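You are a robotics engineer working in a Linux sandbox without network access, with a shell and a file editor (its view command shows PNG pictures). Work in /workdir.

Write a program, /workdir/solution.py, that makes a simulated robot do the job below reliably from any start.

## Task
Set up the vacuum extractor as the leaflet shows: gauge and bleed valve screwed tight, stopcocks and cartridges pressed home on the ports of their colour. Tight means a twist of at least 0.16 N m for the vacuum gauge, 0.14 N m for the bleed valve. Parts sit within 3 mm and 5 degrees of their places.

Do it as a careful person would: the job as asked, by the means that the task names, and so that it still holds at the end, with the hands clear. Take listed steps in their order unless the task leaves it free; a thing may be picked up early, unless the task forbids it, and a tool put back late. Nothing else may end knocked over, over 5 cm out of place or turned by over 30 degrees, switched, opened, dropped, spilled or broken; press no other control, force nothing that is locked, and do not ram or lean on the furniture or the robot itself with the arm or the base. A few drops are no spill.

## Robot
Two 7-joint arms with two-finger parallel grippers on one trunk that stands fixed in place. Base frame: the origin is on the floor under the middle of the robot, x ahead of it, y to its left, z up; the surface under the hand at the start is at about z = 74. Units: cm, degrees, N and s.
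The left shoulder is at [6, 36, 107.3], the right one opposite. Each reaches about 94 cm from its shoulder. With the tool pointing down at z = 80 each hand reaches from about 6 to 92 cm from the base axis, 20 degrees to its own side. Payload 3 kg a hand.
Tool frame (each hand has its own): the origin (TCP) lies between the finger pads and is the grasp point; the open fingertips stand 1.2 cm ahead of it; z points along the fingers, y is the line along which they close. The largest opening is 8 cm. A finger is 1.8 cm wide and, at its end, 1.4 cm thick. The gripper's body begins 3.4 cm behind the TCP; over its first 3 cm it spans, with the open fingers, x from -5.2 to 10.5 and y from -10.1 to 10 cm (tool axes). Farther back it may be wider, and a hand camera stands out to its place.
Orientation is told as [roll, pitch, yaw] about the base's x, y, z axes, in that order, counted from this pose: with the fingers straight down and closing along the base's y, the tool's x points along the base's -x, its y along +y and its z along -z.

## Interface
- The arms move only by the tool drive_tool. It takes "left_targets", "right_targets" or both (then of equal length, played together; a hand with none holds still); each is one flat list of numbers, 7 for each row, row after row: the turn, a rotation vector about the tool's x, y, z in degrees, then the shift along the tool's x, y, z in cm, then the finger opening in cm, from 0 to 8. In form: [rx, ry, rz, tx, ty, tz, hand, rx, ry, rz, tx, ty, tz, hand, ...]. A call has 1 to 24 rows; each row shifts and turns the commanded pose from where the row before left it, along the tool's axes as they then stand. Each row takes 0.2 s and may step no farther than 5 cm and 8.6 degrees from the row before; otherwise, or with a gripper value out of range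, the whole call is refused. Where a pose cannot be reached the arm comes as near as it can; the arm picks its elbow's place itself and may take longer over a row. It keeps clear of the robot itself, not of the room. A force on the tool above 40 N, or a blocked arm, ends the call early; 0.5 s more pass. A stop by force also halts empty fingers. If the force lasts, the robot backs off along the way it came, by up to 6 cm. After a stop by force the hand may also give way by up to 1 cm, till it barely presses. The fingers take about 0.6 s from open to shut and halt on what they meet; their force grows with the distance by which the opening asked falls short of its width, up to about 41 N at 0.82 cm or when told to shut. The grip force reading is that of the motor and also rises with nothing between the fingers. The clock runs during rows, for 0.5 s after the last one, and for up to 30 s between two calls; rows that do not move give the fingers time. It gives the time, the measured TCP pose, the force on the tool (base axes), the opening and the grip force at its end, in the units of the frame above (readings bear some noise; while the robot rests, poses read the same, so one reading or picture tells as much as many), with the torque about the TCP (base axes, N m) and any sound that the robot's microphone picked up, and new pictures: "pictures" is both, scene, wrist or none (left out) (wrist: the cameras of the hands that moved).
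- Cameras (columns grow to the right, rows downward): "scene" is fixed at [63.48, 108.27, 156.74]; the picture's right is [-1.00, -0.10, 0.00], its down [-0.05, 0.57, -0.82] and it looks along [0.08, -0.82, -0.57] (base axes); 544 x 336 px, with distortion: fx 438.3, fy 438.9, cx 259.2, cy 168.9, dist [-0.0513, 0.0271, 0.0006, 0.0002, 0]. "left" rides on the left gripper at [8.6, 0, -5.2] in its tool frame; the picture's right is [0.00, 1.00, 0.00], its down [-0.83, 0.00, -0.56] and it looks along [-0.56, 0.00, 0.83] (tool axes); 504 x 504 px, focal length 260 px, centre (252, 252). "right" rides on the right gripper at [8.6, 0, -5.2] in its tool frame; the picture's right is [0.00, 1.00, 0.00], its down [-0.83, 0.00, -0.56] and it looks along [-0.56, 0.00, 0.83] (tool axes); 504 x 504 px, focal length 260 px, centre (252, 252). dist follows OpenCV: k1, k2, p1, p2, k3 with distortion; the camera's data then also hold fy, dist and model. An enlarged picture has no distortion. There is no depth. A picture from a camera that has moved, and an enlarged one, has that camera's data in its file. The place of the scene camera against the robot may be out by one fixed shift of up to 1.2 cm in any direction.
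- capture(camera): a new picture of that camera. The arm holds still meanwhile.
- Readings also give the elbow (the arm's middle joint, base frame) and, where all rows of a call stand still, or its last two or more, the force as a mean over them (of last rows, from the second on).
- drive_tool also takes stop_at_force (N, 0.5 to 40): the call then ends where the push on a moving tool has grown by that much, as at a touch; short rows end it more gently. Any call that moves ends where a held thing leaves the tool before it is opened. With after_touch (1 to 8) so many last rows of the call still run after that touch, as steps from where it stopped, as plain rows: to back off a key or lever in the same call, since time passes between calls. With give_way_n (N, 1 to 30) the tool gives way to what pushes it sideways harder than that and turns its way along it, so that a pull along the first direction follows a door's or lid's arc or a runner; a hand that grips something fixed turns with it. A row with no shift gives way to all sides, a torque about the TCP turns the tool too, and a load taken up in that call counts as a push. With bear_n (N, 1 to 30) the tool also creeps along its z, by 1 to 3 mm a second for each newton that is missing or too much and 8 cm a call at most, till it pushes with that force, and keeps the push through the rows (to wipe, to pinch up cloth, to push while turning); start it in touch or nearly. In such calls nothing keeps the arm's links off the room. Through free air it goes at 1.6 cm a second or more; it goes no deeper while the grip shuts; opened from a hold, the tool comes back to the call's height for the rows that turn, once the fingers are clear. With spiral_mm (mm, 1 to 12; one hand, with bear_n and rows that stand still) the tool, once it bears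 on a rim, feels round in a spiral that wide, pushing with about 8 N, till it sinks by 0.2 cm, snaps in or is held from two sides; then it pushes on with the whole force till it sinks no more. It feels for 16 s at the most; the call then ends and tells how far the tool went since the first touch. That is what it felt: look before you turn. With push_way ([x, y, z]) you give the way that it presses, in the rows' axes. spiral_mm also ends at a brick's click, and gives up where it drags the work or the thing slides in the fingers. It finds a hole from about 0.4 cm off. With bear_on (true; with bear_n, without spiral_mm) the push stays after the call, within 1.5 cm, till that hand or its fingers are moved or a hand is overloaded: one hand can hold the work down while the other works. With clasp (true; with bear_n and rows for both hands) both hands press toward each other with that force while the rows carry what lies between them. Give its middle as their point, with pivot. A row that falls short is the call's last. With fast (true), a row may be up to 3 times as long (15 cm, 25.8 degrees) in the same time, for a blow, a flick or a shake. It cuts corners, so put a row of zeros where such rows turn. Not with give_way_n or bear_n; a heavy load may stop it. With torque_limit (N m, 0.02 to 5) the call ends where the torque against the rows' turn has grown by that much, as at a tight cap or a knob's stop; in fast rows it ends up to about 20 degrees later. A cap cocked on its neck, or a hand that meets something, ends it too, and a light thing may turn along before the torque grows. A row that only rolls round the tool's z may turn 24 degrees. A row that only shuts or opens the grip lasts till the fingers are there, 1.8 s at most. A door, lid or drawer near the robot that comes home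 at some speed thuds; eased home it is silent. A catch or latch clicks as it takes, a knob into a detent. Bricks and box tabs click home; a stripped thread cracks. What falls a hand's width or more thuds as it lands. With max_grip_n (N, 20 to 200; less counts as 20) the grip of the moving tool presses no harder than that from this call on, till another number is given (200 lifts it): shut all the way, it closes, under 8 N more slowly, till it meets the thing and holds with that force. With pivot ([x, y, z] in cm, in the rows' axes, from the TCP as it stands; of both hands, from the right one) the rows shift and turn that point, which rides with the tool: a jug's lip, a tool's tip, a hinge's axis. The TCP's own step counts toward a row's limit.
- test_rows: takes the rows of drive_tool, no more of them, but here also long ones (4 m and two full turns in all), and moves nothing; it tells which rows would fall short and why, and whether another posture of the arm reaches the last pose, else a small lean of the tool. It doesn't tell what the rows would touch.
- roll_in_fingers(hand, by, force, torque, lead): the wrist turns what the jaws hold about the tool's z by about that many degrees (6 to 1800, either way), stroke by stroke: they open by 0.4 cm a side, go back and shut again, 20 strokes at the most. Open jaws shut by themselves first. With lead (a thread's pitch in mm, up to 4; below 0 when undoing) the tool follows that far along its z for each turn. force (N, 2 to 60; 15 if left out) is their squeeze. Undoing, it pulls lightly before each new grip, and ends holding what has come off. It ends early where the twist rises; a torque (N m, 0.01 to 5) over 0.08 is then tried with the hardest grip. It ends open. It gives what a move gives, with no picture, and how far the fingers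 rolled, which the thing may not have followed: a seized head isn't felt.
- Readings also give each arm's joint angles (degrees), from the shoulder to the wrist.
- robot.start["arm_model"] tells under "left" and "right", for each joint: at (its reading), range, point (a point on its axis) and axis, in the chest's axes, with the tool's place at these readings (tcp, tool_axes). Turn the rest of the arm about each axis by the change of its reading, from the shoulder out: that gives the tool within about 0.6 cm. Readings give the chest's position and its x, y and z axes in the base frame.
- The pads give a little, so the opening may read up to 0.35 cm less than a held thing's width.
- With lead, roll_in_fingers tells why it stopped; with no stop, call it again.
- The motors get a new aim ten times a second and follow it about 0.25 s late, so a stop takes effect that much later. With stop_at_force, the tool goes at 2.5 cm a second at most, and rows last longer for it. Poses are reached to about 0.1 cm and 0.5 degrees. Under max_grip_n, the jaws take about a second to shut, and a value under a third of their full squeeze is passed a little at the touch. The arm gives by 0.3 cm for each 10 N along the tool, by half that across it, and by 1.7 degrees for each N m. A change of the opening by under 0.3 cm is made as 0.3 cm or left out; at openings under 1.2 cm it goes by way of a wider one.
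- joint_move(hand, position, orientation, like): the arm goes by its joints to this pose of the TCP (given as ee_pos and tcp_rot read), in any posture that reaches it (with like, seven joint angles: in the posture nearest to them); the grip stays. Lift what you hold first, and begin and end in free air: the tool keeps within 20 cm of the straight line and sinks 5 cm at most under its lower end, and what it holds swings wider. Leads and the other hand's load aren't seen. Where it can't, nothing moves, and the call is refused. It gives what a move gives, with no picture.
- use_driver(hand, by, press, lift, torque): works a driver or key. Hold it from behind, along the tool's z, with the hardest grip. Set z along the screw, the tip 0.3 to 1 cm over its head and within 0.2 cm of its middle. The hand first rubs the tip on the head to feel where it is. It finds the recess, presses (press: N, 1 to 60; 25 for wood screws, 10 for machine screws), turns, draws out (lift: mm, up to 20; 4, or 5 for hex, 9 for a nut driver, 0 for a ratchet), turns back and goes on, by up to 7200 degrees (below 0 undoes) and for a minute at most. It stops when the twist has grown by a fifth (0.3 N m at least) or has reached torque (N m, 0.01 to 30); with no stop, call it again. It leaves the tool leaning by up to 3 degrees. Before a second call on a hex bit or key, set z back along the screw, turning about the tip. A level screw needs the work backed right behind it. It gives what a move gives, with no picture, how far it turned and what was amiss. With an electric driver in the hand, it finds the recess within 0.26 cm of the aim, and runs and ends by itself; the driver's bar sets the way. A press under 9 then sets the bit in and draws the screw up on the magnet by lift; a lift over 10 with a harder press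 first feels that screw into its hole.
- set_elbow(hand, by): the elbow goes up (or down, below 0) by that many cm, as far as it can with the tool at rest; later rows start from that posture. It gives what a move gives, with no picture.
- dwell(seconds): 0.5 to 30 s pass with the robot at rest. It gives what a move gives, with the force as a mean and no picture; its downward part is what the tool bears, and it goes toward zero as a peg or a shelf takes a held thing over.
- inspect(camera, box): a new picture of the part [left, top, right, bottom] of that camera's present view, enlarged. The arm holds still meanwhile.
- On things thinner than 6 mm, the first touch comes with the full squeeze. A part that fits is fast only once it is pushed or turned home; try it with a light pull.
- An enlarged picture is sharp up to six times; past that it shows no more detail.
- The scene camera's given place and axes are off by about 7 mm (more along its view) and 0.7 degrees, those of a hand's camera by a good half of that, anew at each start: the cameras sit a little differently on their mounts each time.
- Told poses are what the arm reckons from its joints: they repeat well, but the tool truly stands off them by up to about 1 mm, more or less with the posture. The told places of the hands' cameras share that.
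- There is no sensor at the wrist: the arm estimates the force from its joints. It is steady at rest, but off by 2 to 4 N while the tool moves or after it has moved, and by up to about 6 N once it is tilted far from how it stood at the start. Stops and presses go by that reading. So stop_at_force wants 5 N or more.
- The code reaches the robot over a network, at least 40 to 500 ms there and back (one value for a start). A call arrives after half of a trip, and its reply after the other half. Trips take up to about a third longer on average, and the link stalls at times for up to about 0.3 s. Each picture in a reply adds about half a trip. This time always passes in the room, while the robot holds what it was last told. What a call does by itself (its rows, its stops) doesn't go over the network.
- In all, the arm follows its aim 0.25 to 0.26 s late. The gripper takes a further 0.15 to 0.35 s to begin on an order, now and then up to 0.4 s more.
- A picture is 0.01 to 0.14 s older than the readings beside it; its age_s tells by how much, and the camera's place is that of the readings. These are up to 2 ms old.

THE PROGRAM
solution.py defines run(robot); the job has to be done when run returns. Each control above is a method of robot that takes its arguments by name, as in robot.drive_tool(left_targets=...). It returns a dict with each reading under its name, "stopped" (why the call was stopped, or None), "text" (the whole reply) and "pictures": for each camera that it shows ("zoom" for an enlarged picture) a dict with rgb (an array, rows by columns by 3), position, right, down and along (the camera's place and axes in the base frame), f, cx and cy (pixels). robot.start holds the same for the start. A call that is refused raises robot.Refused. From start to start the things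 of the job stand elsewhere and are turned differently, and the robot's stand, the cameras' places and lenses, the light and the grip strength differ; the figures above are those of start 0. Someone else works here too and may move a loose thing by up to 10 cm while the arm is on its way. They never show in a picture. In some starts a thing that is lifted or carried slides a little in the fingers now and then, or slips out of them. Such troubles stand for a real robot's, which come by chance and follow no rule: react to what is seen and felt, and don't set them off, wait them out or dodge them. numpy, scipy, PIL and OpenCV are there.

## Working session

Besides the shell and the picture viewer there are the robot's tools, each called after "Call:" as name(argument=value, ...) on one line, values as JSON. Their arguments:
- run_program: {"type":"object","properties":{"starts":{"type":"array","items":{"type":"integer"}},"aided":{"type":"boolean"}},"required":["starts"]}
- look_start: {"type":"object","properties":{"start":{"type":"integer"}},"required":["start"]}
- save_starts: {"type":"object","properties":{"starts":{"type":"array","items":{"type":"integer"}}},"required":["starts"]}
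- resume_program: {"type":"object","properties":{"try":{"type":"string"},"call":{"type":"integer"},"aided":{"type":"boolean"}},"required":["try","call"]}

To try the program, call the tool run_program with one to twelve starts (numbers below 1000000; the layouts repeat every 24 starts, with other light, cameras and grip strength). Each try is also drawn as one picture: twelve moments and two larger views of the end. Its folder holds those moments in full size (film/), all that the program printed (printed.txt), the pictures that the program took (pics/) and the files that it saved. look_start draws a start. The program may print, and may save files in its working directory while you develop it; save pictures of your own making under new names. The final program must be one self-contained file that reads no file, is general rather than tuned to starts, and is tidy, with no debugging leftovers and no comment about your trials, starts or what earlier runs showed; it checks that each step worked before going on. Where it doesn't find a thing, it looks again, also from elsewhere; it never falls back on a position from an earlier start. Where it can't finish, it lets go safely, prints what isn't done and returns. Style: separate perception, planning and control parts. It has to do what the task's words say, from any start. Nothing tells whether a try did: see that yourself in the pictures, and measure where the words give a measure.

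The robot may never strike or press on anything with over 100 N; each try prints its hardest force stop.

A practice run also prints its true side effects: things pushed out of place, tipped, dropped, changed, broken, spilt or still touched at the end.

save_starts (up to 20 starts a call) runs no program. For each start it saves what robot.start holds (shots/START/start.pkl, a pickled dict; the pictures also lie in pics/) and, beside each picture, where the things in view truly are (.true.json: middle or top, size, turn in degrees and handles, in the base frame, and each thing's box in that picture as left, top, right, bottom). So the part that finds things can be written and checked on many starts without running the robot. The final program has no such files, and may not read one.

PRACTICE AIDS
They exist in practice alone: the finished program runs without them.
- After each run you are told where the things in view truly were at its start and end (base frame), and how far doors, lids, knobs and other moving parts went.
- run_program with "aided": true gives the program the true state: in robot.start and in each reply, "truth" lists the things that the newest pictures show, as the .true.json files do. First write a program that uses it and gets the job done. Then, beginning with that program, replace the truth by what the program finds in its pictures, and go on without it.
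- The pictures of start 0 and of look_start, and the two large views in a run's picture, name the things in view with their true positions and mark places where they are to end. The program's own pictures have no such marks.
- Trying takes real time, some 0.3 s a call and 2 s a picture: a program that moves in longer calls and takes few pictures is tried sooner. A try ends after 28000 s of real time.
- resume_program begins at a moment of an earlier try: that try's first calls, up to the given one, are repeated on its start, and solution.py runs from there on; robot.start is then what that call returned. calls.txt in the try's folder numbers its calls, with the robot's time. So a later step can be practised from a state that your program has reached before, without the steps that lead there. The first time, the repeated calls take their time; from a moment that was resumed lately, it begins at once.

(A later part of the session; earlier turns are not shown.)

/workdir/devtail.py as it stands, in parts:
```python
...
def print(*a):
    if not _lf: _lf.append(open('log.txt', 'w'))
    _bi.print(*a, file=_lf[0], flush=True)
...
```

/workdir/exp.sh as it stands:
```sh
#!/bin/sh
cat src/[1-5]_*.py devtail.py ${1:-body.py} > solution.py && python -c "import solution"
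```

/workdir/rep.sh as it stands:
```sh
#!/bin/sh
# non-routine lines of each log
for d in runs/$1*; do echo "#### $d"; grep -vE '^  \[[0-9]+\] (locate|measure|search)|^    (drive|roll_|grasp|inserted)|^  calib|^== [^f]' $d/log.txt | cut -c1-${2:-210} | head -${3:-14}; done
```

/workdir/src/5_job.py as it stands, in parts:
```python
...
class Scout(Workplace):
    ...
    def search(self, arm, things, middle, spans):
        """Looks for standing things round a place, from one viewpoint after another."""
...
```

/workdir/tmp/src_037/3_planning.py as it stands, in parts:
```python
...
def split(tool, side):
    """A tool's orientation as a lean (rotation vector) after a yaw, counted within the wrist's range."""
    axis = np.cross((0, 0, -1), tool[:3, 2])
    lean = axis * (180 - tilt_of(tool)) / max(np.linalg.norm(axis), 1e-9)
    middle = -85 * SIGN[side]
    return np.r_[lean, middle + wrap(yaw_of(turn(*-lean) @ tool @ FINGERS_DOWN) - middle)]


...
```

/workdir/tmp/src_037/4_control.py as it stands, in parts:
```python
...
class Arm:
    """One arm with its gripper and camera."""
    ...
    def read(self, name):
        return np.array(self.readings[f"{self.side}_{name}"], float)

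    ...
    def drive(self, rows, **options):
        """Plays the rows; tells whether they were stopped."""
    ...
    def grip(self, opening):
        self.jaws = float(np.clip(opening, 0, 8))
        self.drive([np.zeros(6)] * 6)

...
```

Call:
run_program(starts=[155,166,167,168,169,170,171,172,173,174,175,176])

```text
start 155: the program ran to its end; ended at 937 s after 347 calls; force stops 0; side effects: none; picture: runs/039_start155/film.png
truly, at the start (base frame, cm): extractor tank middle [79.6, 5.1, 79.8], turned -71.0 degrees; collection rack middle [60.0, 37.0, 79.0], turned -88.0 degrees; collection tube middle [78.4, 43.1, 79.3], turned -79.0 degrees; collection tube middle [79.2, 38.6, 79.3], turned -79.0 degrees; collection tube middle [80.1, 34.2, 79.3], turned -79.0 degrees; collection tube middle [80.9, 29.8, 79.3], turned -79.0 degrees; extractor lid middle [61.1, -12.7, 76.6], turned -78.0 degrees; vacuum gauge middle [69.4, 30.1, 76.5], turned -101.0 degrees; bleed valve middle [68.2, 24.2, 76.4], turned -101.0 degrees; red stopcock middle [70.9, -25.0, 76.3], turned -95.0 degrees; yellow stopcock middle [71.7, -16.0, 76.3], turned -95.0 degrees; green stopcock middle [70.5, -29.5, 76.3], turned -95.0 degrees; blue stopcock middle [71.3, -20.5, 76.3], turned -95.0 degrees; red extraction cartridge middle [84.6, -17.0, 78.2], turned -102.0 degrees; yellow extraction cartridge middle [82.7, -25.8, 78.2], turned -102.0 degrees; green extraction cartridge middle [85.6, -12.6, 78.2], turned -102.0 degrees
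truly, at the end (base frame, cm): extractor tank middle [68.0, 5.1, 79.8], turned -70.0 degrees; collection rack middle [68.1, 5.1, 80.0], turned -70.0 degrees; collection tube middle [67.2, 7.7, 80.2], turned -50.0 degrees; collection tube middle [69.1, 2.5, 80.2], turned -131.0 degrees; collection tube middle [65.9, 11.4, 80.2], turned -40.0 degrees; collection tube middle [70.4, -1.0, 80.2], turned -40.0 degrees; extractor lid middle [68.0, 5.1, 85.9], turned -70.0 degrees; vacuum gauge middle [64.4, 14.9, 89.4], turned -69.0 degrees; bleed valve middle [71.5, -4.7, 89.3], turned -99.0 degrees; red stopcock middle [65.3, 11.2, 88.7], turned -69.0 degrees; yellow stopcock middle [66.6, 7.6, 88.7], turned -69.0 degrees; green stopcock middle [68.5, 2.4, 88.7], turned -71.0 degrees; blue stopcock middle [69.8, -1.2, 88.7], turned -69.0 degrees; red extraction cartridge middle [65.7, 11.3, 93.3], turned -81.0 degrees; yellow extraction cartridge middle [67.0, 7.8, 93.4], turned -80.0 degrees; green extraction cartridge middle [68.9, 2.5, 93.3], turned -161.0 degrees

start 166: the program ran to its end; ended at 979 s after 347 calls; force stops 0; side effects: none; picture: runs/039_start166/film.png
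truly, at the start (base frame, cm): extractor tank middle [75.7, 4.8, 79.8], turned -68.0 degrees; collection rack middle [58.2, 30.5, 79.0], turned -90.0 degrees; collection tube middle [84.2, 39.6, 79.3], turned -91.0 degrees; collection tube middle [84.1, 35.1, 79.3], turned -91.0 degrees; collection tube middle [84.1, 30.6, 79.3], turned -91.0 degrees; collection tube middle [84.0, 26.1, 79.3], turned -91.0 degrees; extractor lid middle [58.8, -21.1, 76.6], turned -95.0 degrees; vacuum gauge middle [70.7, 37.4, 76.5], turned -63.0 degrees; bleed valve middle [73.5, 32.1, 76.4], turned -63.0 degrees; red stopcock middle [76.3, -26.7, 76.3], turned -60.0 degrees; yellow stopcock middle [71.9, -18.9, 76.3], turned -60.0 degrees; green stopcock middle [78.6, -30.6, 76.3], turned -60.0 degrees; blue stopcock middle [74.1, -22.8, 76.3], turned -60.0 degrees; red extraction cartridge middle [86.9, -19.0, 78.2], turned -98.0 degrees; yellow extraction cartridge middle [85.7, -27.9, 78.2], turned -98.0 degrees; green extraction cartridge middle [87.5, -14.5, 78.2], turned -98.0 degrees
truly, at the end (base frame, cm): extractor tank middle [67.7, 4.9, 79.8], turned -70.0 degrees; collection rack middle [67.8, 4.9, 80.0], turned -70.0 degrees; collection tube middle [66.8, 7.6, 80.2], turned -59.0 degrees; collection tube middle [68.8, 2.3, 80.2], turned -60.0 degrees; collection tube middle [65.5, 11.1, 80.2], turned -50.0 degrees; collection tube middle [70.1, -1.3, 80.2], turned -80.0 degrees; extractor lid middle [67.6, 4.9, 85.9], turned -70.0 degrees; vacuum gauge middle [64.1, 14.7, 89.4], turned -69.0 degrees; bleed valve middle [71.2, -4.9, 89.3], turned -101.0 degrees; red stopcock middle [65.1, 11.0, 88.7], turned -70.0 degrees; yellow stopcock middle [66.3, 7.4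, 88.7], turned -71.0 degrees; green stopcock middle [68.2, 2.1, 88.7], turned -71.0 degrees; blue stopcock middle [69.5, -1.5, 88.7], turned -70.0 degrees; red extraction cartridge middle [65.4, 11.1, 93.3], turned -80.0 degrees; yellow extraction cartridge middle [66.7, 7.5, 93.3], turned -50.0 degrees; green extraction cartridge middle [68.6, 2.2, 93.3], turned -150.0 degrees

start 167: the program ran to its end; ended at 812 s after 344 calls; force stops 0; side effects: none; picture: runs/039_start167/film.png
truly, at the start (base frame, cm): extractor tank middle [79.2, 4.8, 79.8], turned -63.0 degrees; collection rack middle [59.6, 36.7, 79.0], turned -98.0 degrees; collection tube middle [81.5, 43.1, 79.3], turned -75.0 degrees; collection tube middle [82.6, 38.8, 79.3], turned -75.0 degrees; collection tube middle [83.8, 34.4, 79.3], turned -75.0 degrees; collection tube middle [84.9, 30.1, 79.3], turned -75.0 degrees; extractor lid middle [62.3, -27.2, 76.6], turned -79.0 degrees; vacuum gauge middle [69.8, 29.6, 76.5], turned -74.0 degrees; bleed valve middle [71.4, 23.9, 76.4], turned -74.0 degrees; red stopcock middle [74.5, -24.4, 76.3], turned -79.0 degrees; yellow stopcock middle [72.7, -15.6, 76.3], turned -79.0 degrees; green stopcock middle [75.4, -28.9, 76.3], turned -79.0 degrees; blue stopcock middle [73.6, -20.0, 76.3], turned -79.0 degrees; red extraction cartridge middle [87.4, -19.7, 78.2], turned -113.0 degrees; yellow extraction cartridge middle [83.9, -28.0, 78.2], turned -113.0 degrees; green extraction cartridge middle [89.1, -15.5, 78.2], turned -113.0 degrees
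truly, at the end (base frame, cm): extractor tank middle [67.9, 5.0, 79.8], turned -70.0 degrees; collection rack middle [67.9, 5.0, 80.0], turned -70.0 degrees; collection tube middle [67.0, 7.6, 80.2], turned -120.0 degrees; collection tube middle [68.8, 2.4, 80.2], turned -120.0 degrees; collection tube middle [65.6, 11.2, 80.2], turned -48.0 degrees; collection tube middle [70.3, -1.2, 80.2], turned -60.0 degrees; extractor lid middle [67.9, 5.0, 85.9], turned -69.0 degrees; vacuum gauge middle [64.2, 14.8, 89.4], turned -70.0 degrees; bleed valve middle [71.5, -4.7, 89.3], turned -70.0 degrees; red stopcock middle [65.2, 11.1, 88.7], turned -69.0 degrees; yellow stopcock middle [66.5, 7.5, 88.7], turned -69.0 degrees; green stopcock middle [68.5, 2.3, 88.7], turned -70.0 degrees; blue stopcock middle [69.8, -1.3, 88.7], turned -69.0 degrees; red extraction cartridge middle [65.5, 11.2, 93.2], turned -81.0 degrees; yellow extraction cartridge middle [66.9, 7.6, 93.3], turned -89.0 degrees; green extraction cartridge middle [68.8, 2.4, 93.3], turned -100.0 degrees

start 168: the program ran to its end; ended at 812 s after 349 calls; force stops 0; side effects: none; picture: runs/039_start168/film.png
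truly, at the start (base frame, cm): extractor tank middle [70.6, 3.4, 79.8], turned -91.0 degrees; collection rack middle [58.7, 30.0, 79.0], turned -90.0 degrees; collection tube middle [85.8, 34.3, 79.3], turned -120.0 degrees; collection tube middle [83.5, 30.4, 79.3], turned -120.0 degrees; collection tube middle [81.2, 26.5, 79.3], turned -120.0 degrees; collection tube middle [79.0, 22.6, 79.3], turned -120.0 degrees; extractor lid middle [63.3, -29.2, 76.6], turned -83.0 degrees; vacuum gauge middle [68.9, 35.7, 76.5], turned -78.0 degrees; bleed valve middle [70.2, 29.9, 76.4], turned -78.0 degrees; red stopcock middle [74.2, -26.9, 76.3], turned -90.0 degrees; yellow stopcock middle [74.2, -17.9, 76.3], turned -90.0 degrees; green stopcock middle [74.2, -31.4, 76.3], turned -90.0 degrees; blue stopcock middle [74.2, -22.4, 76.3], turned -90.0 degrees; red extraction cartridge middle [83.2, -18.5, 78.2], turned -80.0 degrees; yellow extraction cartridge middle [84.8, -27.3, 78.2], turned -80.0 degrees; green extraction cartridge middle [82.4, -14.1, 78.2], turned -80.0 degrees
truly, at the end (base frame, cm): extractor tank middle [68.9, 1.8, 79.8], turned -90.0 degrees; collection rack middle [69.0, 1.8, 80.0], turned -90.0 degrees; collection tube middle [69.0, 4.6, 80.2], turned -100.0 degrees; collection tube middle [69.0, -0.9, 80.2], turned -100.0 degrees; collection tube middle [68.9, 8.4, 80.2], turned -90.0 degrees; collection tube middle [69.1, -4.7, 80.2], turned -100.0 degrees; extractor lid middle [68.8, 1.8, 85.9], turned -90.0 degrees; vacuum gauge middle [68.8, 12.2, 89.4], turned -88.0 degrees; bleed valve middle [68.9, -8.6, 89.3], turned -80.0 degrees; red stopcock middle [68.4, 8.4, 88.7], turned -89.0 degrees; yellow stopcock middle [68.4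, 4.6, 88.7], turned -90.0 degrees; green stopcock middle [68.4, -1.0, 88.7], turned -90.0 degrees; blue stopcock middle [68.5, -4.8, 88.7], turned -88.0 degrees; red extraction cartridge middle [68.8, 8.4, 93.3], turned -81.0 degrees; yellow extraction cartridge middle [68.8, 4.6, 93.2], turned -100.0 degrees; green extraction cartridge middle [68.8, -1.0, 93.3], turned -169.0 degrees

start 169: the program ran to its end; ended at 837 s after 345 calls; force stops 0; side effects: none; picture: runs/039_start169/film.png
truly, at the start (base frame, cm): extractor tank middle [78.9, 7.4, 79.8], turned -98.0 degrees; collection rack middle [60.9, 24.0, 79.0], turned -87.0 degrees; collection tube middle [81.1, 39.4, 79.3], turned -58.0 degrees; collection tube middle [83.5, 35.6, 79.3], turned -58.0 degrees; collection tube middle [85.8, 31.7, 79.3], turned -58.0 degrees; collection tube middle [88.2, 27.9, 79.3], turned -58.0 degrees; extractor lid middle [58.5, -18.9, 76.6], turned -89.0 degrees; vacuum gauge middle [69.3, 25.7, 76.5], turned -95.0 degrees; bleed valve middle [68.7, 19.7, 76.4], turned -95.0 degrees; red stopcock middle [72.9, -17.5, 76.3], turned -66.0 degrees; yellow stopcock middle [69.2, -9.3, 76.3], turned -66.0 degrees; green stopcock middle [74.8, -21.6, 76.3], turned -66.0 degrees; blue stopcock middle [71.1, -13.4, 76.3], turned -66.0 degrees; red extraction cartridge middle [83.7, -19.6, 78.2], turned -81.0 degrees; yellow extraction cartridge middle [85.1, -28.5, 78.2], turned -81.0 degrees; green extraction cartridge middle [82.9, -15.2, 78.2], turned -81.0 degrees
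truly, at the end (base frame, cm): extractor tank middle [58.8, 7.7, 79.8], turned -80.0 degrees; collection rack middle [58.9, 7.7, 80.0], turned -80.0 degrees; collection tube middle [58.4, 10.3, 80.2], turned -39.0 degrees; collection tube middle [59.4, 5.0, 80.2], turned -40.0 degrees; collection tube middle [57.7, 14.1, 80.2], turned -30.0 degrees; collection tube middle [60.2, 1.1, 80.2], turned -30.0 degrees; extractor lid middle [58.8, 7.7, 85.9], turned -80.0 degrees; vacuum gauge middle [56.9, 18.0, 89.4], turned -78.0 degrees; bleed valve middle [60.7, -2.5, 89.3], turned -29.0 degrees; red stopcock middle [57.2, 14.2, 88.7], turned -79.0 degrees; yellow stopcock middle [57.9, 10.4, 88.7], turned -79.0 degrees; green stopcock middle [58.9, 4.9, 88.7], turned -79.0 degrees; blue stopcock middle [59.6, 1.2, 88.7], turned -79.0 degrees; red extraction cartridge middle [57.6, 14.2, 93.2], turned -80.0 degrees; green extraction cartridge middle [59.3, 5.0, 93.2], turned 170.0 degrees; blue extraction cartridge middle [60.0, 1.3, 93.3], turned -150.0 degrees

start 170: the program ran to its end; ended at 890 s after 344 calls; force stops 0; side effects: none; picture: runs/039_start170/film.png
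truly, at the start (base frame, cm): extractor tank middle [76.0, 5.0, 79.8], turned -115.0 degrees; collection rack middle [60.4, 33.6, 79.0], turned -76.0 degrees; collection tube middle [80.1, 40.6, 79.3], turned -75.0 degrees; collection tube middle [81.2, 36.2, 79.3], turned -75.0 degrees; collection tube middle [82.3, 31.9, 79.3], turned -75.0 degrees; collection tube middle [83.5, 27.5, 79.3], turned -75.0 degrees; extractor lid middle [64.5, -24.3, 76.6], turned -94.0 degrees; vacuum gauge middle [70.1, 28.2, 76.5], turned -86.0 degrees; bleed valve middle [70.6, 22.2, 76.4], turned -86.0 degrees; red stopcock middle [74.6, -20.0, 76.3], turned -93.0 degrees; yellow stopcock middle [75.1, -11.0, 76.3], turned -93.0 degrees; green stopcock middle [74.4, -24.5, 76.3], turned -93.0 degrees; blue stopcock middle [74.9, -15.5, 76.3], turned -93.0 degrees; red extraction cartridge middle [84.1, -16.7, 78.2], turned -68.0 degrees; yellow extraction cartridge middle [87.5, -25.1, 78.2], turned -68.0 degrees; green extraction cartridge middle [82.3, -12.6, 78.2], turned -68.0 degrees
truly, at the end (base frame, cm): extractor tank middle [64.0, 4.1, 79.8], turned -110.0 degrees; collection rack middle [63.9, 4.1, 80.0], turned -110.0 degrees; collection tube middle [64.8, 6.7, 80.2], turned -80.0 degrees; collection tube middle [62.9, 1.4, 80.2], turned -80.0 degrees; collection tube middle [66.0, 10.3, 80.2], turned -70.0 degrees; collection tube middle [61.6, -2.2, 80.2], turned -70.0 degrees; extractor lid middle [64.0, 4.1, 85.9], turned -110.0 degrees; vacuum gauge middle [67.5, 13.9, 89.4], turned -110.0 degrees; bleed valve middle [60.6, -5.7, 89.3], turned -60.0 degrees; red stopcock middle [65.9, 10.5, 88.7], turned -109.0 degrees; yellow stopcock middle [64.6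, 6.9, 88.7], turned -110.0 degrees; green stopcock middle [62.7, 1.6, 88.7], turned -109.0 degrees; blue stopcock middle [61.5, -2.0, 88.7], turned -109.0 degrees; red extraction cartridge middle [66.3, 10.3, 93.3], turned -70.0 degrees; yellow extraction cartridge middle [65.0, 6.8, 93.3], turned 0.0 degrees; green extraction cartridge middle [63.1, 1.5, 93.4], turned -179.0 degrees

start 171: the program ran to its end; ended at 811 s after 348 calls; force stops 0; side effects: none; picture: runs/039_start171/film.png
truly, at the start (base frame, cm): extractor tank middle [74.7, 7.0, 79.8], turned -58.0 degrees; collection rack middle [61.7, 39.4, 79.0], turned -92.0 degrees; collection tube middle [85.0, 39.9, 79.3], turned -95.0 degrees; collection tube middle [84.6, 35.4, 79.3], turned -95.0 degrees; collection tube middle [84.1, 30.9, 79.3], turned -95.0 degrees; collection tube middle [83.7, 26.4, 79.3], turned -95.0 degrees; extractor lid middle [59.0, -20.7, 76.6], turned -94.0 degrees; vacuum gauge middle [70.7, 31.5, 76.5], turned -68.0 degrees; bleed valve middle [72.9, 25.9, 76.4], turned -68.0 degrees; red stopcock middle [72.8, -17.6, 76.3], turned -102.0 degrees; yellow stopcock middle [74.6, -8.8, 76.3], turned -102.0 degrees; green stopcock middle [71.8, -22.0, 76.3], turned -102.0 degrees; blue stopcock middle [73.7, -13.2, 76.3], turned -102.0 degrees; red extraction cartridge middle [81.4, -18.3, 78.2], turned -82.0 degrees; yellow extraction cartridge middle [82.6, -27.2, 78.2], turned -82.0 degrees; green extraction cartridge middle [80.8, -13.8, 78.2], turned -82.0 degrees
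truly, at the end (base frame, cm): extractor tank middle [64.9, 10.0, 79.8], turned -70.0 degrees; collection rack middle [64.9, 10.2, 80.0], turned -70.0 degrees; collection tube middle [63.9, 12.7, 80.2], turned -6.0 degrees; collection tube middle [65.9, 7.5, 80.2], turned -70.0 degrees; collection tube middle [62.5, 16.4, 80.2], turned -59.0 degrees; collection tube middle [67.2, 4.0, 80.2], turned -59.0 degrees; extractor lid middle [64.9, 9.9, 85.9], turned -70.0 degrees; vacuum gauge middle [61.3, 19.7, 89.4], turned -68.0 degrees; bleed valve middle [68.4, 0.2, 89.3], turned -29.0 degrees; red stopcock middle [62.2, 16.0, 88.7], turned -69.0 degrees; yellow stopcock middle [63.5, 12.4, 88.7], turned -69.0 degrees; green stopcock middle [65.4, 7.2, 88.7], turned -70.0 degrees; blue stopcock middle [66.8, 3.6, 88.7], turned -69.0 degrees; red extraction cartridge middle [62.6, 16.1, 93.3], turned -30.0 degrees; yellow extraction cartridge middle [63.9, 12.6, 93.2], turned -60.0 degrees; green extraction cartridge middle [65.8, 7.3, 93.2], turned -80.0 degrees

start 172: the program ran to its end; ended at 847 s after 347 calls; force stops 0; side effects: none; picture: runs/039_start172/film.png
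truly, at the start (base frame, cm): extractor tank middle [78.1, 3.1, 79.8], turned -73.0 degrees; collection rack middle [59.2, 29.4, 79.0], turned -85.0 degrees; collection tube middle [84.1, 36.0, 79.3], turned -95.0 degrees; collection tube middle [83.7, 31.6, 79.3], turned -95.0 degrees; collection tube middle [83.3, 27.1, 79.3], turned -95.0 degrees; collection tube middle [82.9, 22.6, 79.3], turned -95.0 degrees; extractor lid middle [59.4, -25.9, 76.6], turned -85.0 degrees; vacuum gauge middle [70.4, 34.5, 76.5], turned -107.0 degrees; bleed valve middle [68.7, 28.7, 76.4], turned -107.0 degrees; red stopcock middle [70.6, -27.8, 76.3], turned -90.0 degrees; yellow stopcock middle [70.7, -18.8, 76.3], turned -90.0 degrees; green stopcock middle [70.6, -32.3, 76.3], turned -90.0 degrees; blue stopcock middle [70.7, -23.3, 76.3], turned -90.0 degrees; red extraction cartridge middle [81.7, -23.7, 78.2], turned -63.0 degrees; yellow extraction cartridge middle [85.8, -31.7, 78.2], turned -63.0 degrees; green extraction cartridge middle [79.7, -19.7, 78.2], turned -63.0 degrees
truly, at the end (base frame, cm): extractor tank middle [67.9, 4.9, 79.8], turned -70.0 degrees; collection rack middle [67.9, 5.1, 80.0], turned -70.0 degrees; collection tube middle [66.9, 7.7, 80.2], turned -70.0 degrees; collection tube middle [68.8, 2.4, 80.2], turned -41.0 degrees; collection tube middle [65.6, 11.3, 80.2], turned -42.0 degrees; collection tube middle [70.1, -1.1, 80.2], turned -60.0 degrees; extractor lid middle [67.8, 4.8, 85.9], turned -70.0 degrees; vacuum gauge middle [64.3, 14.6, 89.4], turned -70.0 degrees; bleed valve middle [71.4, -4.9, 89.3], turned -110.0 degrees; red stopcock middle [65.2, 10.9, 88.7], turned -69.0 degrees; yellow stopcock middle [66.5,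 7.3, 88.7], turned -71.0 degrees; green stopcock middle [68.4, 2.1, 88.7], turned -71.0 degrees; blue stopcock middle [69.7, -1.5, 88.7], turned -69.0 degrees; red extraction cartridge middle [65.6, 11.0, 93.2], turned -80.0 degrees; yellow extraction cartridge middle [66.9, 7.5, 93.3], turned -90.0 degrees; green extraction cartridge middle [68.8, 2.2, 93.3], turned -60.0 degrees

start 173: the program ran to its end; ended at 813 s after 347 calls; force stops 0; side effects: none; picture: runs/039_start173/film.png
truly, at the start (base frame, cm): extractor tank middle [75.8, 5.1, 79.8], turned -62.0 degrees; collection rack middle [59.5, 25.7, 79.0], turned -89.0 degrees; collection tube middle [80.2, 37.6, 79.3], turned -82.0 degrees; collection tube middle [80.9, 33.2, 79.3], turned -82.0 degrees; collection tube middle [81.5, 28.7, 79.3], turned -82.0 degrees; collection tube middle [82.1, 24.2, 79.3], turned -82.0 degrees; extractor lid middle [63.9, -23.8, 76.6], turned -82.0 degrees; vacuum gauge middle [73.9, 37.3, 76.5], turned -97.0 degrees; bleed valve middle [73.2, 31.4, 76.4], turned -97.0 degrees; red stopcock middle [75.6, -22.3, 76.3], turned -99.0 degrees; yellow stopcock middle [77.1, -13.4, 76.3], turned -99.0 degrees; green stopcock middle [74.9, -26.7, 76.3], turned -99.0 degrees; blue stopcock middle [76.3, -17.9, 76.3], turned -99.0 degrees; red extraction cartridge middle [85.1, -16.0, 78.2], turned -100.0 degrees; yellow extraction cartridge middle [83.6, -24.8, 78.2], turned -100.0 degrees; green extraction cartridge middle [85.9, -11.5, 78.2], turned -100.0 degrees
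truly, at the end (base frame, cm): extractor tank middle [65.9, 4.1, 79.8], turned -110.0 degrees; collection rack middle [66.0, 4.1, 80.0], turned -110.0 degrees; extractor lid middle [65.8, 4.0, 85.9], turned -110.0 degrees; vacuum gauge middle [69.4, 13.8, 89.4], turned -110.0 degrees; bleed valve middle [62.1, -5.7, 89.3], turned -100.0 degrees; red stopcock middle [67.7, 10.4, 88.7], turned -110.0 degrees; yellow stopcock middle [66.4, 6.8, 88.7], turned -111.0 degrees; green stopcock middle [64.4, 1.6, 88.7], turned -111.0 degrees; blue stopcock middle [63.1, -2.0, 88.7], turned -110.0 degrees; red extraction cartridge middle [68.1, 10.2, 93.3], turned -91.0 degrees; yellow extraction cartridge middle [66.7, 6.7, 93.3], turned -101.0 degrees; green extraction cartridge middle [64.8, 1.4, 93.4], turned 139.0 degrees; blue extraction cartridge middle [63.5, -2.2, 93.3], turned 150.0 degrees; gauge block middle [73.6, 34.4, 74.8], turned -97.0 degrees

start 174: the program ran to its end; ended at 847 s after 350 calls; force stops 0; side effects: none; picture: runs/039_start174/film.png
truly, at the start (base frame, cm): extractor tank middle [76.0, 6.8, 79.8], turned -103.0 degrees; collection rack middle [59.4, 33.3, 79.0], turned -84.0 degrees; collection tube middle [86.0, 42.9, 79.3], turned -95.0 degrees; collection tube middle [85.6, 38.5, 79.3], turned -95.0 degrees; collection tube middle [85.3, 34.0, 79.3], turned -95.0 degrees; collection tube middle [84.9, 29.5, 79.3], turned -95.0 degrees; extractor lid middle [58.9, -22.3, 76.6], turned -93.0 degrees; vacuum gauge middle [72.3, 29.2, 76.5], turned -92.0 degrees; bleed valve middle [72.1, 23.2, 76.4], turned -92.0 degrees; red stopcock middle [74.9, -26.8, 76.3], turned -86.0 degrees; yellow stopcock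 middle [74.2, -17.9, 76.3], turned -86.0 degrees; green stopcock middle [75.2, -31.3, 76.3], turned -86.0 degrees; blue stopcock middle [74.5, -22.4, 76.3], turned -86.0 degrees; red extraction cartridge middle [86.8, -16.5, 78.2], turned -107.0 degrees; yellow extraction cartridge middle [84.2, -25.1, 78.2], turned -107.0 degrees; green extraction cartridge middle [88.1, -12.2, 78.2], turned -107.0 degrees
truly, at the end (base frame, cm): extractor tank middle [67.9, 4.9, 79.8], turned -80.0 degrees; collection rack middle [67.9, 4.9, 80.0], turned -79.0 degrees; collection tube middle [67.4, 7.6, 80.2], turned 40.0 degrees; collection tube middle [68.5, 2.1, 80.2], turned 0.0 degrees; collection tube middle [66.7, 11.4, 80.2], turned 11.0 degrees; collection tube middle [69.1, -1.6, 80.2], turned 11.0 degrees; extractor lid middle [67.9, 4.9, 85.9], turned -80.0 degrees; vacuum gauge middle [66.0, 15.2, 89.4], turned -78.0 degrees; bleed valve middle [69.8, -5.3, 89.3], turned -79.0 degrees; red stopcock middle [66.3, 11.4, 88.7], turned -79.0 degrees; yellow stopcock middle [67.0, 7.6, 88.7], turned -79.0 degrees; green stopcock middle [68.0, 2.1, 88.7], turned -80.0 degrees; blue stopcock middle [68.7, -1.6, 88.7], turned -79.0 degrees; red extraction cartridge middle [66.7, 11.4, 93.3], turned -80.0 degrees; yellow extraction cartridge middle [67.4, 7.7, 93.3], turned -90.0 degrees; green extraction cartridge middle [68.4, 2.2, 93.3], turned 180.0 degrees

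start 175: the program ran to its end; ended at 812 s after 351 calls; force stops 0; side effects: none; picture: runs/039_start175/film.png
truly, at the start (base frame, cm): extractor tank middle [70.0, 5.6, 79.8], turned -66.0 degrees; collection rack middle [66.4, 33.0, 79.0], turned -90.0 degrees; collection tube middle [86.3, 34.1, 79.3], turned -93.0 degrees; collection tube middle [86.1, 29.6, 79.3], turned -93.0 degrees; collection tube middle [85.9, 25.1, 79.3], turned -93.0 degrees; collection tube middle [85.6, 20.6, 79.3], turned -93.0 degrees; extractor lid middle [60.4, -23.7, 76.6], turned -94.0 degrees; vacuum gauge middle [74.4, 31.1, 76.5], turned -63.0 degrees; bleed valve middle [77.1, 25.7, 76.4], turned -63.0 degrees; red stopcock middle [74.3, -23.4, 76.3], turned -64.0 degrees; yellow stopcock middle [70.4, -15.3, 76.3], turned -64.0 degrees; green stopcock middle [76.3, -27.5, 76.3], turned -64.0 degrees; blue stopcock middle [72.4, -19.3, 76.3], turned -64.0 degrees; red extraction cartridge middle [82.4, -19.6, 78.2], turned -91.0 degrees; yellow extraction cartridge middle [82.2, -28.6, 78.2], turned -91.0 degrees; green extraction cartridge middle [82.4, -15.1, 78.2], turned -91.0 degrees
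truly, at the end (base frame, cm): extractor tank middle [67.9, 5.8, 79.8], turned -70.0 degrees; collection rack middle [68.0, 5.9, 80.0], turned -70.0 degrees; collection tube middle [67.0, 8.5, 80.2], turned 60.0 degrees; collection tube middle [68.9, 3.3, 80.2], turned 22.0 degrees; collection tube middle [65.7, 12.1, 80.2], turned 70.0 degrees; collection tube middle [70.3, -0.3, 80.2], turned -20.0 degrees; extractor lid middle [67.8, 5.8, 85.9], turned -70.0 degrees; vacuum gauge middle [64.2, 15.6, 89.4], turned -68.0 degrees; bleed valve middle [71.4, -4.0, 89.3], turned -60.0 degrees; red stopcock middle [65.2, 11.9, 88.7], turned -69.0 degrees; yellow stopcock middle [66.5, 8.3, 88.7], turned -70.0 degrees; green stopcock middle [68.4, 3.0, 88.7], turned -69.0 degrees; blue stopcock middle [69.7, -0.5, 88.7], turned -69.0 degrees; red extraction cartridge middle [65.5, 12.0, 93.2], turned -59.0 degrees; yellow extraction cartridge middle [66.9, 8.5, 93.3], turned -40.0 degrees; green extraction cartridge middle [68.8, 3.2, 93.4], turned -140.0 degrees

start 176: the program ran to its end; ended at 829 s after 346 calls; force stops 0; side effects: none; picture: runs/039_start176/film.png
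truly, at the start (base frame, cm): extractor tank middle [76.8, 2.2, 79.8], turned -73.0 degrees; collection rack middle [60.1, 36.4, 79.0], turned -99.0 degrees; collection tube middle [84.9, 41.5, 79.3], turned -98.0 degrees; collection tube middle [84.3, 37.0, 79.3], turned -98.0 degrees; collection tube middle [83.7, 32.6, 79.3], turned -98.0 degrees; collection tube middle [83.1, 28.1, 79.3], turned -98.0 degrees; extractor lid middle [63.0, -28.0, 76.6], turned -98.0 degrees; vacuum gauge middle [70.7, 35.8, 76.5], turned -65.0 degrees; bleed valve middle [73.2, 30.3, 76.4], turned -65.0 degrees; red stopcock middle [73.8, -27.4, 76.3], turned -85.0 degrees; yellow stopcock middle [72.9, -18.5, 76.3], turned -85.0 degrees; green stopcock middle [74.2, -31.9, 76.3], turned -85.0 degrees; blue stopcock middle [73.4, -22.9, 76.3], turned -85.0 degrees; red extraction cartridge middle [82.2, -20.0, 78.2], turned -69.0 degrees; yellow extraction cartridge middle [85.3, -28.5, 78.2], turned -69.0 degrees; green extraction cartridge middle [80.6, -15.8, 78.2], turned -69.0 degrees
truly, at the end (base frame, cm): extractor tank middle [67.7, 5.0, 79.8], turned -70.0 degrees; collection rack middle [67.8, 4.9, 80.0], turned -70.0 degrees; collection tube middle [66.8, 7.5, 80.2], turned -81.0 degrees; collection tube middle [68.8, 2.2, 80.2], turned -70.0 degrees; collection tube middle [65.5, 11.0, 80.2], turned -60.0 degrees; collection tube middle [70.1, -1.3, 80.2], turned -59.0 degrees; extractor lid middle [67.6, 4.9, 85.9], turned -70.0 degrees; vacuum gauge middle [64.2, 14.7, 89.4], turned -68.0 degrees; bleed valve middle [71.1, -4.9, 89.3], turned -61.0 degrees; red stopcock middle [65.1, 11.0, 88.7], turned -70.0 degrees; yellow stopcock middle [66.3, 7.5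, 88.7], turned -71.0 degrees; green stopcock middle [68.2, 2.2, 88.7], turned -71.0 degrees; blue stopcock middle [69.5, -1.4, 88.7], turned -70.0 degrees; red extraction cartridge middle [65.4, 11.2, 93.2], turned -50.0 degrees; yellow extraction cartridge middle [66.7, 7.6, 93.3], turned -100.0 degrees; green extraction cartridge middle [68.6, 2.3, 93.4], turned -70.0 degrees
```

```bash
cd /workdir && ./rep.sh 039 200 12 | tr '\n' ' ' | sed 's/####/\n/g'; echo; grep -h "search" runs/039_*/log.txt | awk '{printf "%s ", $3}' | fold -w 200; echo
```

```text
 runs/039_start155 DONE 
 runs/039_start166 DONE 
 runs/039_start167 DONE 
 runs/039_start168 DONE 
 runs/039_start169     !short 1.08 cm 0.2 deg [56.   7.  89.6] [ -0.  -0.  -0. -80.] margin 16.1 time: 275.3 left_ee_pos: [56.2, 7.28, 88.58] left_tcp_rot: [0.3, -0.2, -79.6] left_ft_force: [-0.5, 1.2, 1.0] left_wrist_t DONE 
 runs/039_start170 DONE 
 runs/039_start171 DONE 
 runs/039_start172 DONE 
 runs/039_start173 DONE 
 runs/039_start174 DONE 
 runs/039_start175 DONE 
 runs/039_start176 DONE 
0.92 0.74 0.75 0.89 0.53 0.65 0.67 0.90 0.62 0.69 0.61 0.85 0.69 0.62 0.66 0.92 0.72 0.74 0.83 0.65 0.65 0.71 0.83 0.56 0.65 0.51 0.87 0.64 0.53 0.64 0.93 0.71 0.78 0.89 0.60 0.62 0.68 0.93 0.70 0.77 
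0.84 0.53 0.56 0.65 0.94 0.76 0.78 0.88 0.76 0.63 0.70 0.85 0.56 0.65 0.58 0.88 0.61 0.60 0.64 0.94 0.74 0.81 0.88 0.71 0.63 0.68 0.87 0.63 0.67 0.63 0.89 0.64 0.65 0.67 0.93 0.67 0.77 0.88 0.74 0.63 
0.70 0.93 0.69 0.81 0.80 0.58 0.56 0.62 
```

View /workdir/runs/039_start173/film.png

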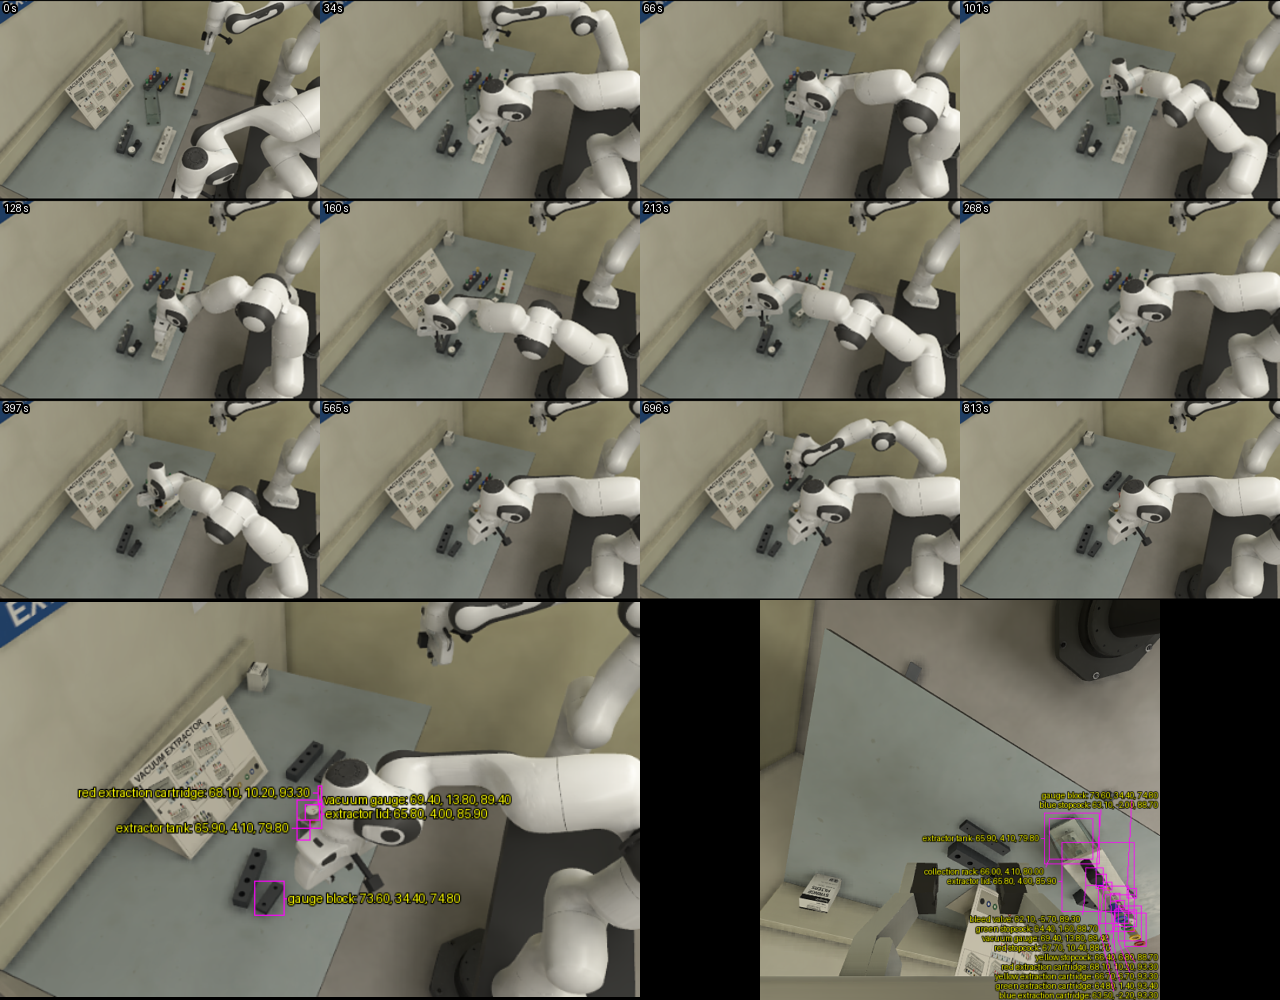

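```bash
cd /workdir; grep -h "roll_" runs/039_start17[0-3]/log.txt | sed -E 's/\[[^]]*\] \[[^]]*\] F//' | cut -c1-260 | head -12
```

```text
    roll_ {'by': 1080, 'force': 15, 'torque': 0.34, 'lead': 1.0} 1050.0 call 173 t 455.1  [-0.3, 2.3, 0.7] Tz -0.33 o 6.04 0.0  
    roll_ {'by': 1080, 'force': 15, 'torque': 0.34, 'lead': 1.0} 395.0 call 174 t 504.6  [0.4, 3.1, 0.1] Tz -0.25 o 5.98 0.0 the twist at the wrist rose to the torque asked for 
    roll_ {'by': 1080, 'force': 15, 'torque': 0.27, 'lead': 1.0} 1035.0 call 191 t 607.0  [-0.3, 2.9, 0.2] Tz -0.09 o 4.0 0.0 the twist at the wrist rose to the torque asked for 
    roll_ {'by': 1080, 'force': 15, 'torque': 0.34, 'lead': 1.0} 1080.0 call 174 t 406.0  [-3.0, -0.2, 0.9] Tz -0.1 o 5.99 0.1  
    roll_ {'by': 1080, 'force': 15, 'torque': 0.34, 'lead': 1.0} 320.0 call 175 t 444.2  [-1.4, 0.9, -0.6] Tz -0.09 o 5.92 0.1 the twist at the wrist rose to the torque asked for 
    roll_ {'by': 1080, 'force': 15, 'torque': 0.27, 'lead': 1.0} 1080.0 call 192 t 535.2  [-1.5, 0.9, -1.5] Tz -0.1 o 3.91 0.1  
    roll_ {'by': 1080, 'force': 15, 'torque': 0.27, 'lead': 1.0} 2.0 call 193 t 555.9  [-1.3, -0.6, -0.3] Tz -0.13 o 3.91 0.1 the twist at the wrist rose to the torque asked for 
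    roll_ {'by': 1080, 'force': 15, 'torque': 0.34, 'lead': 1.0} 1080.0 call 176 t 427.3  [0.0, 0.0, -0.1] Tz 0.12 o 5.89 0.0  
    roll_ {'by': 1080, 'force': 15, 'torque': 0.34, 'lead': 1.0} 326.0 call 177 t 466.8  [0.2, 1.8, -0.4] Tz 0.02 o 5.91 0.0 the twist at the wrist rose to the torque asked for 
    roll_ {'by': 1080, 'force': 15, 'torque': 0.27, 'lead': 1.0} 1043.0 call 194 t 569.4  [-0.8, 0.4, -0.9] Tz 0.03 o 3.91 0.1 the twist at the wrist rose to the torque asked for 
    roll_ {'by': 1080, 'force': 15, 'torque': 0.34, 'lead': 1.0} 1080.0 call 173 t 396.7  [-0.8, -0.6, 1.0] Tz 0.05 o 5.99 0.0  
    roll_ {'by': 1080, 'force': 15, 'torque': 0.34, 'lead': 1.0} 371.0 call 174 t 445.5  [-1.2, 0.1, 0.7] Tz 0.06 o 5.89 0.2 the twist at the wrist rose to the torque asked for 
```

```bash
cd /workdir && grep -h "roll_" runs/039_start176/log.txt runs/039_start174/log.txt | sed -E 's/\[[^]]*\] \[[^]]*\] F//' | cut -c1-160; cat > tmp/b9.py <<'E'

def run(robot):
    R = dict(robot.start); arm = Arm(robot, 'left', R); arm.jaws = arm.opening
    kind = 'gauge' if arm.opening > 5 else 'valve'
    def truth(tag):
        T = {t['name']: (t['yaw'], t['centre'][2]) for cam in ('left', 'scene') for t in robot.capture(camera=cam).get('truth', []) if kind in t['name'] or 'lid' in t['name'] or 'tank' in t['name']}
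        print(tag, T, 'hand yaw', arm.read('tcp_rot')[2], 'Tz', arm.read('wrist_torque')[2])
    truth('start')
    if split(arm.pose, 'left')[3] < -170: arm.drive([np.r_[0, 0, -20, 0, 0, 0]] * 3); arm.drive([np.r_[0, 0, 2, 0, 0, 0]] * 3)
    arm.grip(0); truth('gripped')
    for k in range(10):
        arm.drive([np.r_[0, 0, 0.5, 0, 0, 0]] * 2); truth('turn %d' % k)
        if arm.read('wrist_torque')[2] < -0.8: break
    arm.grip(6); truth('open')
E
./exp.sh tmp/b9.py
```

```text
    roll_ {'by': 1080, 'force': 15, 'torque': 0.34, 'lead': 1.0} 1080.0 call 174 t 416.2  [-0.7, -0.7, -0.8] Tz -0.13 o 5.9 0.0  
    roll_ {'by': 1080, 'force': 15, 'torque': 0.34, 'lead': 1.0} 312.0 call 175 t 462.8  [-0.9, -0.1, -1.2] Tz -0.02 o 5.95 0.0 the twist at the wrist rose to t
    roll_ {'by': 1080, 'force': 15, 'torque': 0.27, 'lead': 1.0} 1080.0 call 192 t 555.5  [-0.5, 0.2, -1.6] Tz 0.07 o 3.94 0.1  
    roll_ {'by': 1080, 'force': 15, 'torque': 0.27, 'lead': 1.0} 2.0 call 193 t 576.6  [0.0, 0.4, -0.5] Tz -0.03 o 3.91 0.0 the twist at the wrist rose to the t
    roll_ {'by': 1080, 'force': 15, 'torque': 0.34, 'lead': 1.0} 1080.0 call 177 t 420.4  [-0.8, 1.5, 0.2] Tz -0.06 o 6.02 0.0  
    roll_ {'by': 1080, 'force': 15, 'torque': 0.34, 'lead': 1.0} 364.0 call 178 t 476.8  [-1.0, 0.6, 0.8] Tz -0.07 o 6.0 0.1 the twist at the wrist rose to the 
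    roll_ {'by': 1080, 'force': 15, 'torque': 0.27, 'lead': 1.0} 1080.0 call 195 t 567.1  [0.1, 0.4, 0.5] Tz -0.07 o 3.92 0.1  
    roll_ {'by': 1080, 'force': 15, 'torque': 0.27, 'lead': 1.0} 2.0 call 196 t 588.8  [-0.9, 0.3, 0.5] Tz -0.11 o 3.92 0.0 the twist at the wrist rose to the t
```

Call:
resume_program(try="039_start176", call=175, aided=true)

```text
start 176: the program ran to its end; ended at 484 s after 40 calls; force stops 0; side effects: none; picture: runs/040_start176/film.png
truly, at the start (base frame, cm): extractor tank middle [76.8, 2.2, 79.8], turned -73.0 degrees; collection rack middle [60.1, 36.4, 79.0], turned -99.0 degrees; collection tube middle [84.9, 41.5, 79.3], turned -98.0 degrees; collection tube middle [84.3, 37.0, 79.3], turned -98.0 degrees; collection tube middle [83.7, 32.6, 79.3], turned -98.0 degrees; collection tube middle [83.1, 28.1, 79.3], turned -98.0 degrees; extractor lid middle [63.0, -28.0, 76.6], turned -98.0 degrees; vacuum gauge middle [70.7, 35.8, 76.5], turned -65.0 degrees; bleed valve middle [73.2, 30.3, 76.4], turned -65.0 degrees; red stopcock middle [73.8, -27.4, 76.3], turned -85.0 degrees; yellow stopcock middle [72.9, -18.5, 76.3], turned -85.0 degrees; green stopcock middle [74.2, -31.9, 76.3], turned -85.0 degrees; blue stopcock middle [73.4, -22.9, 76.3], turned -85.0 degrees; red extraction cartridge middle [82.2, -20.0, 78.2], turned -69.0 degrees; yellow extraction cartridge middle [85.3, -28.5, 78.2], turned -69.0 degrees; green extraction cartridge middle [80.6, -15.8, 78.2], turned -69.0 degrees
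truly, at the end (base frame, cm): extractor tank middle [67.7, 5.0, 79.8], turned -70.0 degrees; collection rack middle [67.8, 4.9, 80.0], turned -70.0 degrees; collection tube middle [66.8, 7.5, 80.2], turned -81.0 degrees; collection tube middle [65.5, 11.0, 80.2], turned -60.0 degrees; extractor lid middle [67.6, 5.0, 85.9], turned -71.0 degrees; vacuum gauge middle [64.2, 14.8, 89.4], turned -71.0 degrees; bleed valve middle [73.2, 30.3, 76.4], turned -65.0 degrees; red stopcock middle [73.8, -27.4, 76.3], turned -85.0 degrees; yellow stopcock middle [72.9, -18.5, 76.3], turned -85.0 degrees; green stopcock middle [74.2, -31.9, 76.3], turned -85.0 degrees; blue stopcock middle [73.4, -22.9, 76.3], turned -85.0 degrees; red extraction cartridge middle [82.2, -20.0, 78.2], turned -69.0 degrees; yellow extraction cartridge middle [85.3, -28.5, 78.2], turned -69.0 degrees; green extraction cartridge middle [80.6, -15.8, 78.2], turned -69.0 degrees; blue extraction cartridge middle [83.8, -24.3, 78.2], turned -69.0 degrees; gauge block middle [72.0, 33.1, 74.8], turned -65.0 degrees
```

Call:
resume_program(try="039_start176", call=193, aided=true)

```text
start 176: the program ran to its end; ended at 594 s after 38 calls; force stops 0; side effects: none; picture: runs/041_start176/film.png
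truly, at the start (base frame, cm): extractor tank middle [76.8, 2.2, 79.8], turned -73.0 degrees; collection rack middle [60.1, 36.4, 79.0], turned -99.0 degrees; collection tube middle [84.9, 41.5, 79.3], turned -98.0 degrees; collection tube middle [84.3, 37.0, 79.3], turned -98.0 degrees; collection tube middle [83.7, 32.6, 79.3], turned -98.0 degrees; collection tube middle [83.1, 28.1, 79.3], turned -98.0 degrees; extractor lid middle [63.0, -28.0, 76.6], turned -98.0 degrees; vacuum gauge middle [70.7, 35.8, 76.5], turned -65.0 degrees; bleed valve middle [73.2, 30.3, 76.4], turned -65.0 degrees; red stopcock middle [73.8, -27.4, 76.3], turned -85.0 degrees; yellow stopcock middle [72.9, -18.5, 76.3], turned -85.0 degrees; green stopcock middle [74.2, -31.9, 76.3], turned -85.0 degrees; blue stopcock middle [73.4, -22.9, 76.3], turned -85.0 degrees; red extraction cartridge middle [82.2, -20.0, 78.2], turned -69.0 degrees; yellow extraction cartridge middle [85.3, -28.5, 78.2], turned -69.0 degrees; green extraction cartridge middle [80.6, -15.8, 78.2], turned -69.0 degrees
truly, at the end (base frame, cm): extractor tank middle [67.7, 5.0, 79.8], turned -70.0 degrees; collection rack middle [67.8, 4.9, 80.0], turned -70.0 degrees; collection tube middle [66.8, 7.5, 80.2], turned -81.0 degrees; collection tube middle [65.5, 11.0, 80.2], turned -60.0 degrees; extractor lid middle [67.7, 5.1, 85.9], turned -70.0 degrees; vacuum gauge middle [64.2, 14.8, 89.4], turned -68.0 degrees; bleed valve middle [71.2, -4.7, 89.3], turned -60.0 degrees; red stopcock middle [73.8, -27.4, 76.3], turned -85.0 degrees; yellow stopcock middle [72.9, -18.5, 76.3], turned -85.0 degrees; green stopcock middle [74.2, -31.9, 76.3], turned -85.0 degrees; blue stopcock middle [73.4, -22.9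, 76.3], turned -85.0 degrees; red extraction cartridge middle [82.2, -20.0, 78.2], turned -69.0 degrees; yellow extraction cartridge middle [85.3, -28.5, 78.2], turned -69.0 degrees; green extraction cartridge middle [80.6, -15.8, 78.2], turned -69.0 degrees; blue extraction cartridge middle [83.8, -24.3, 78.2], turned -69.0 degrees; cartridge block middle [83.0, -22.2, 75.8], turned -69.0 degrees
```

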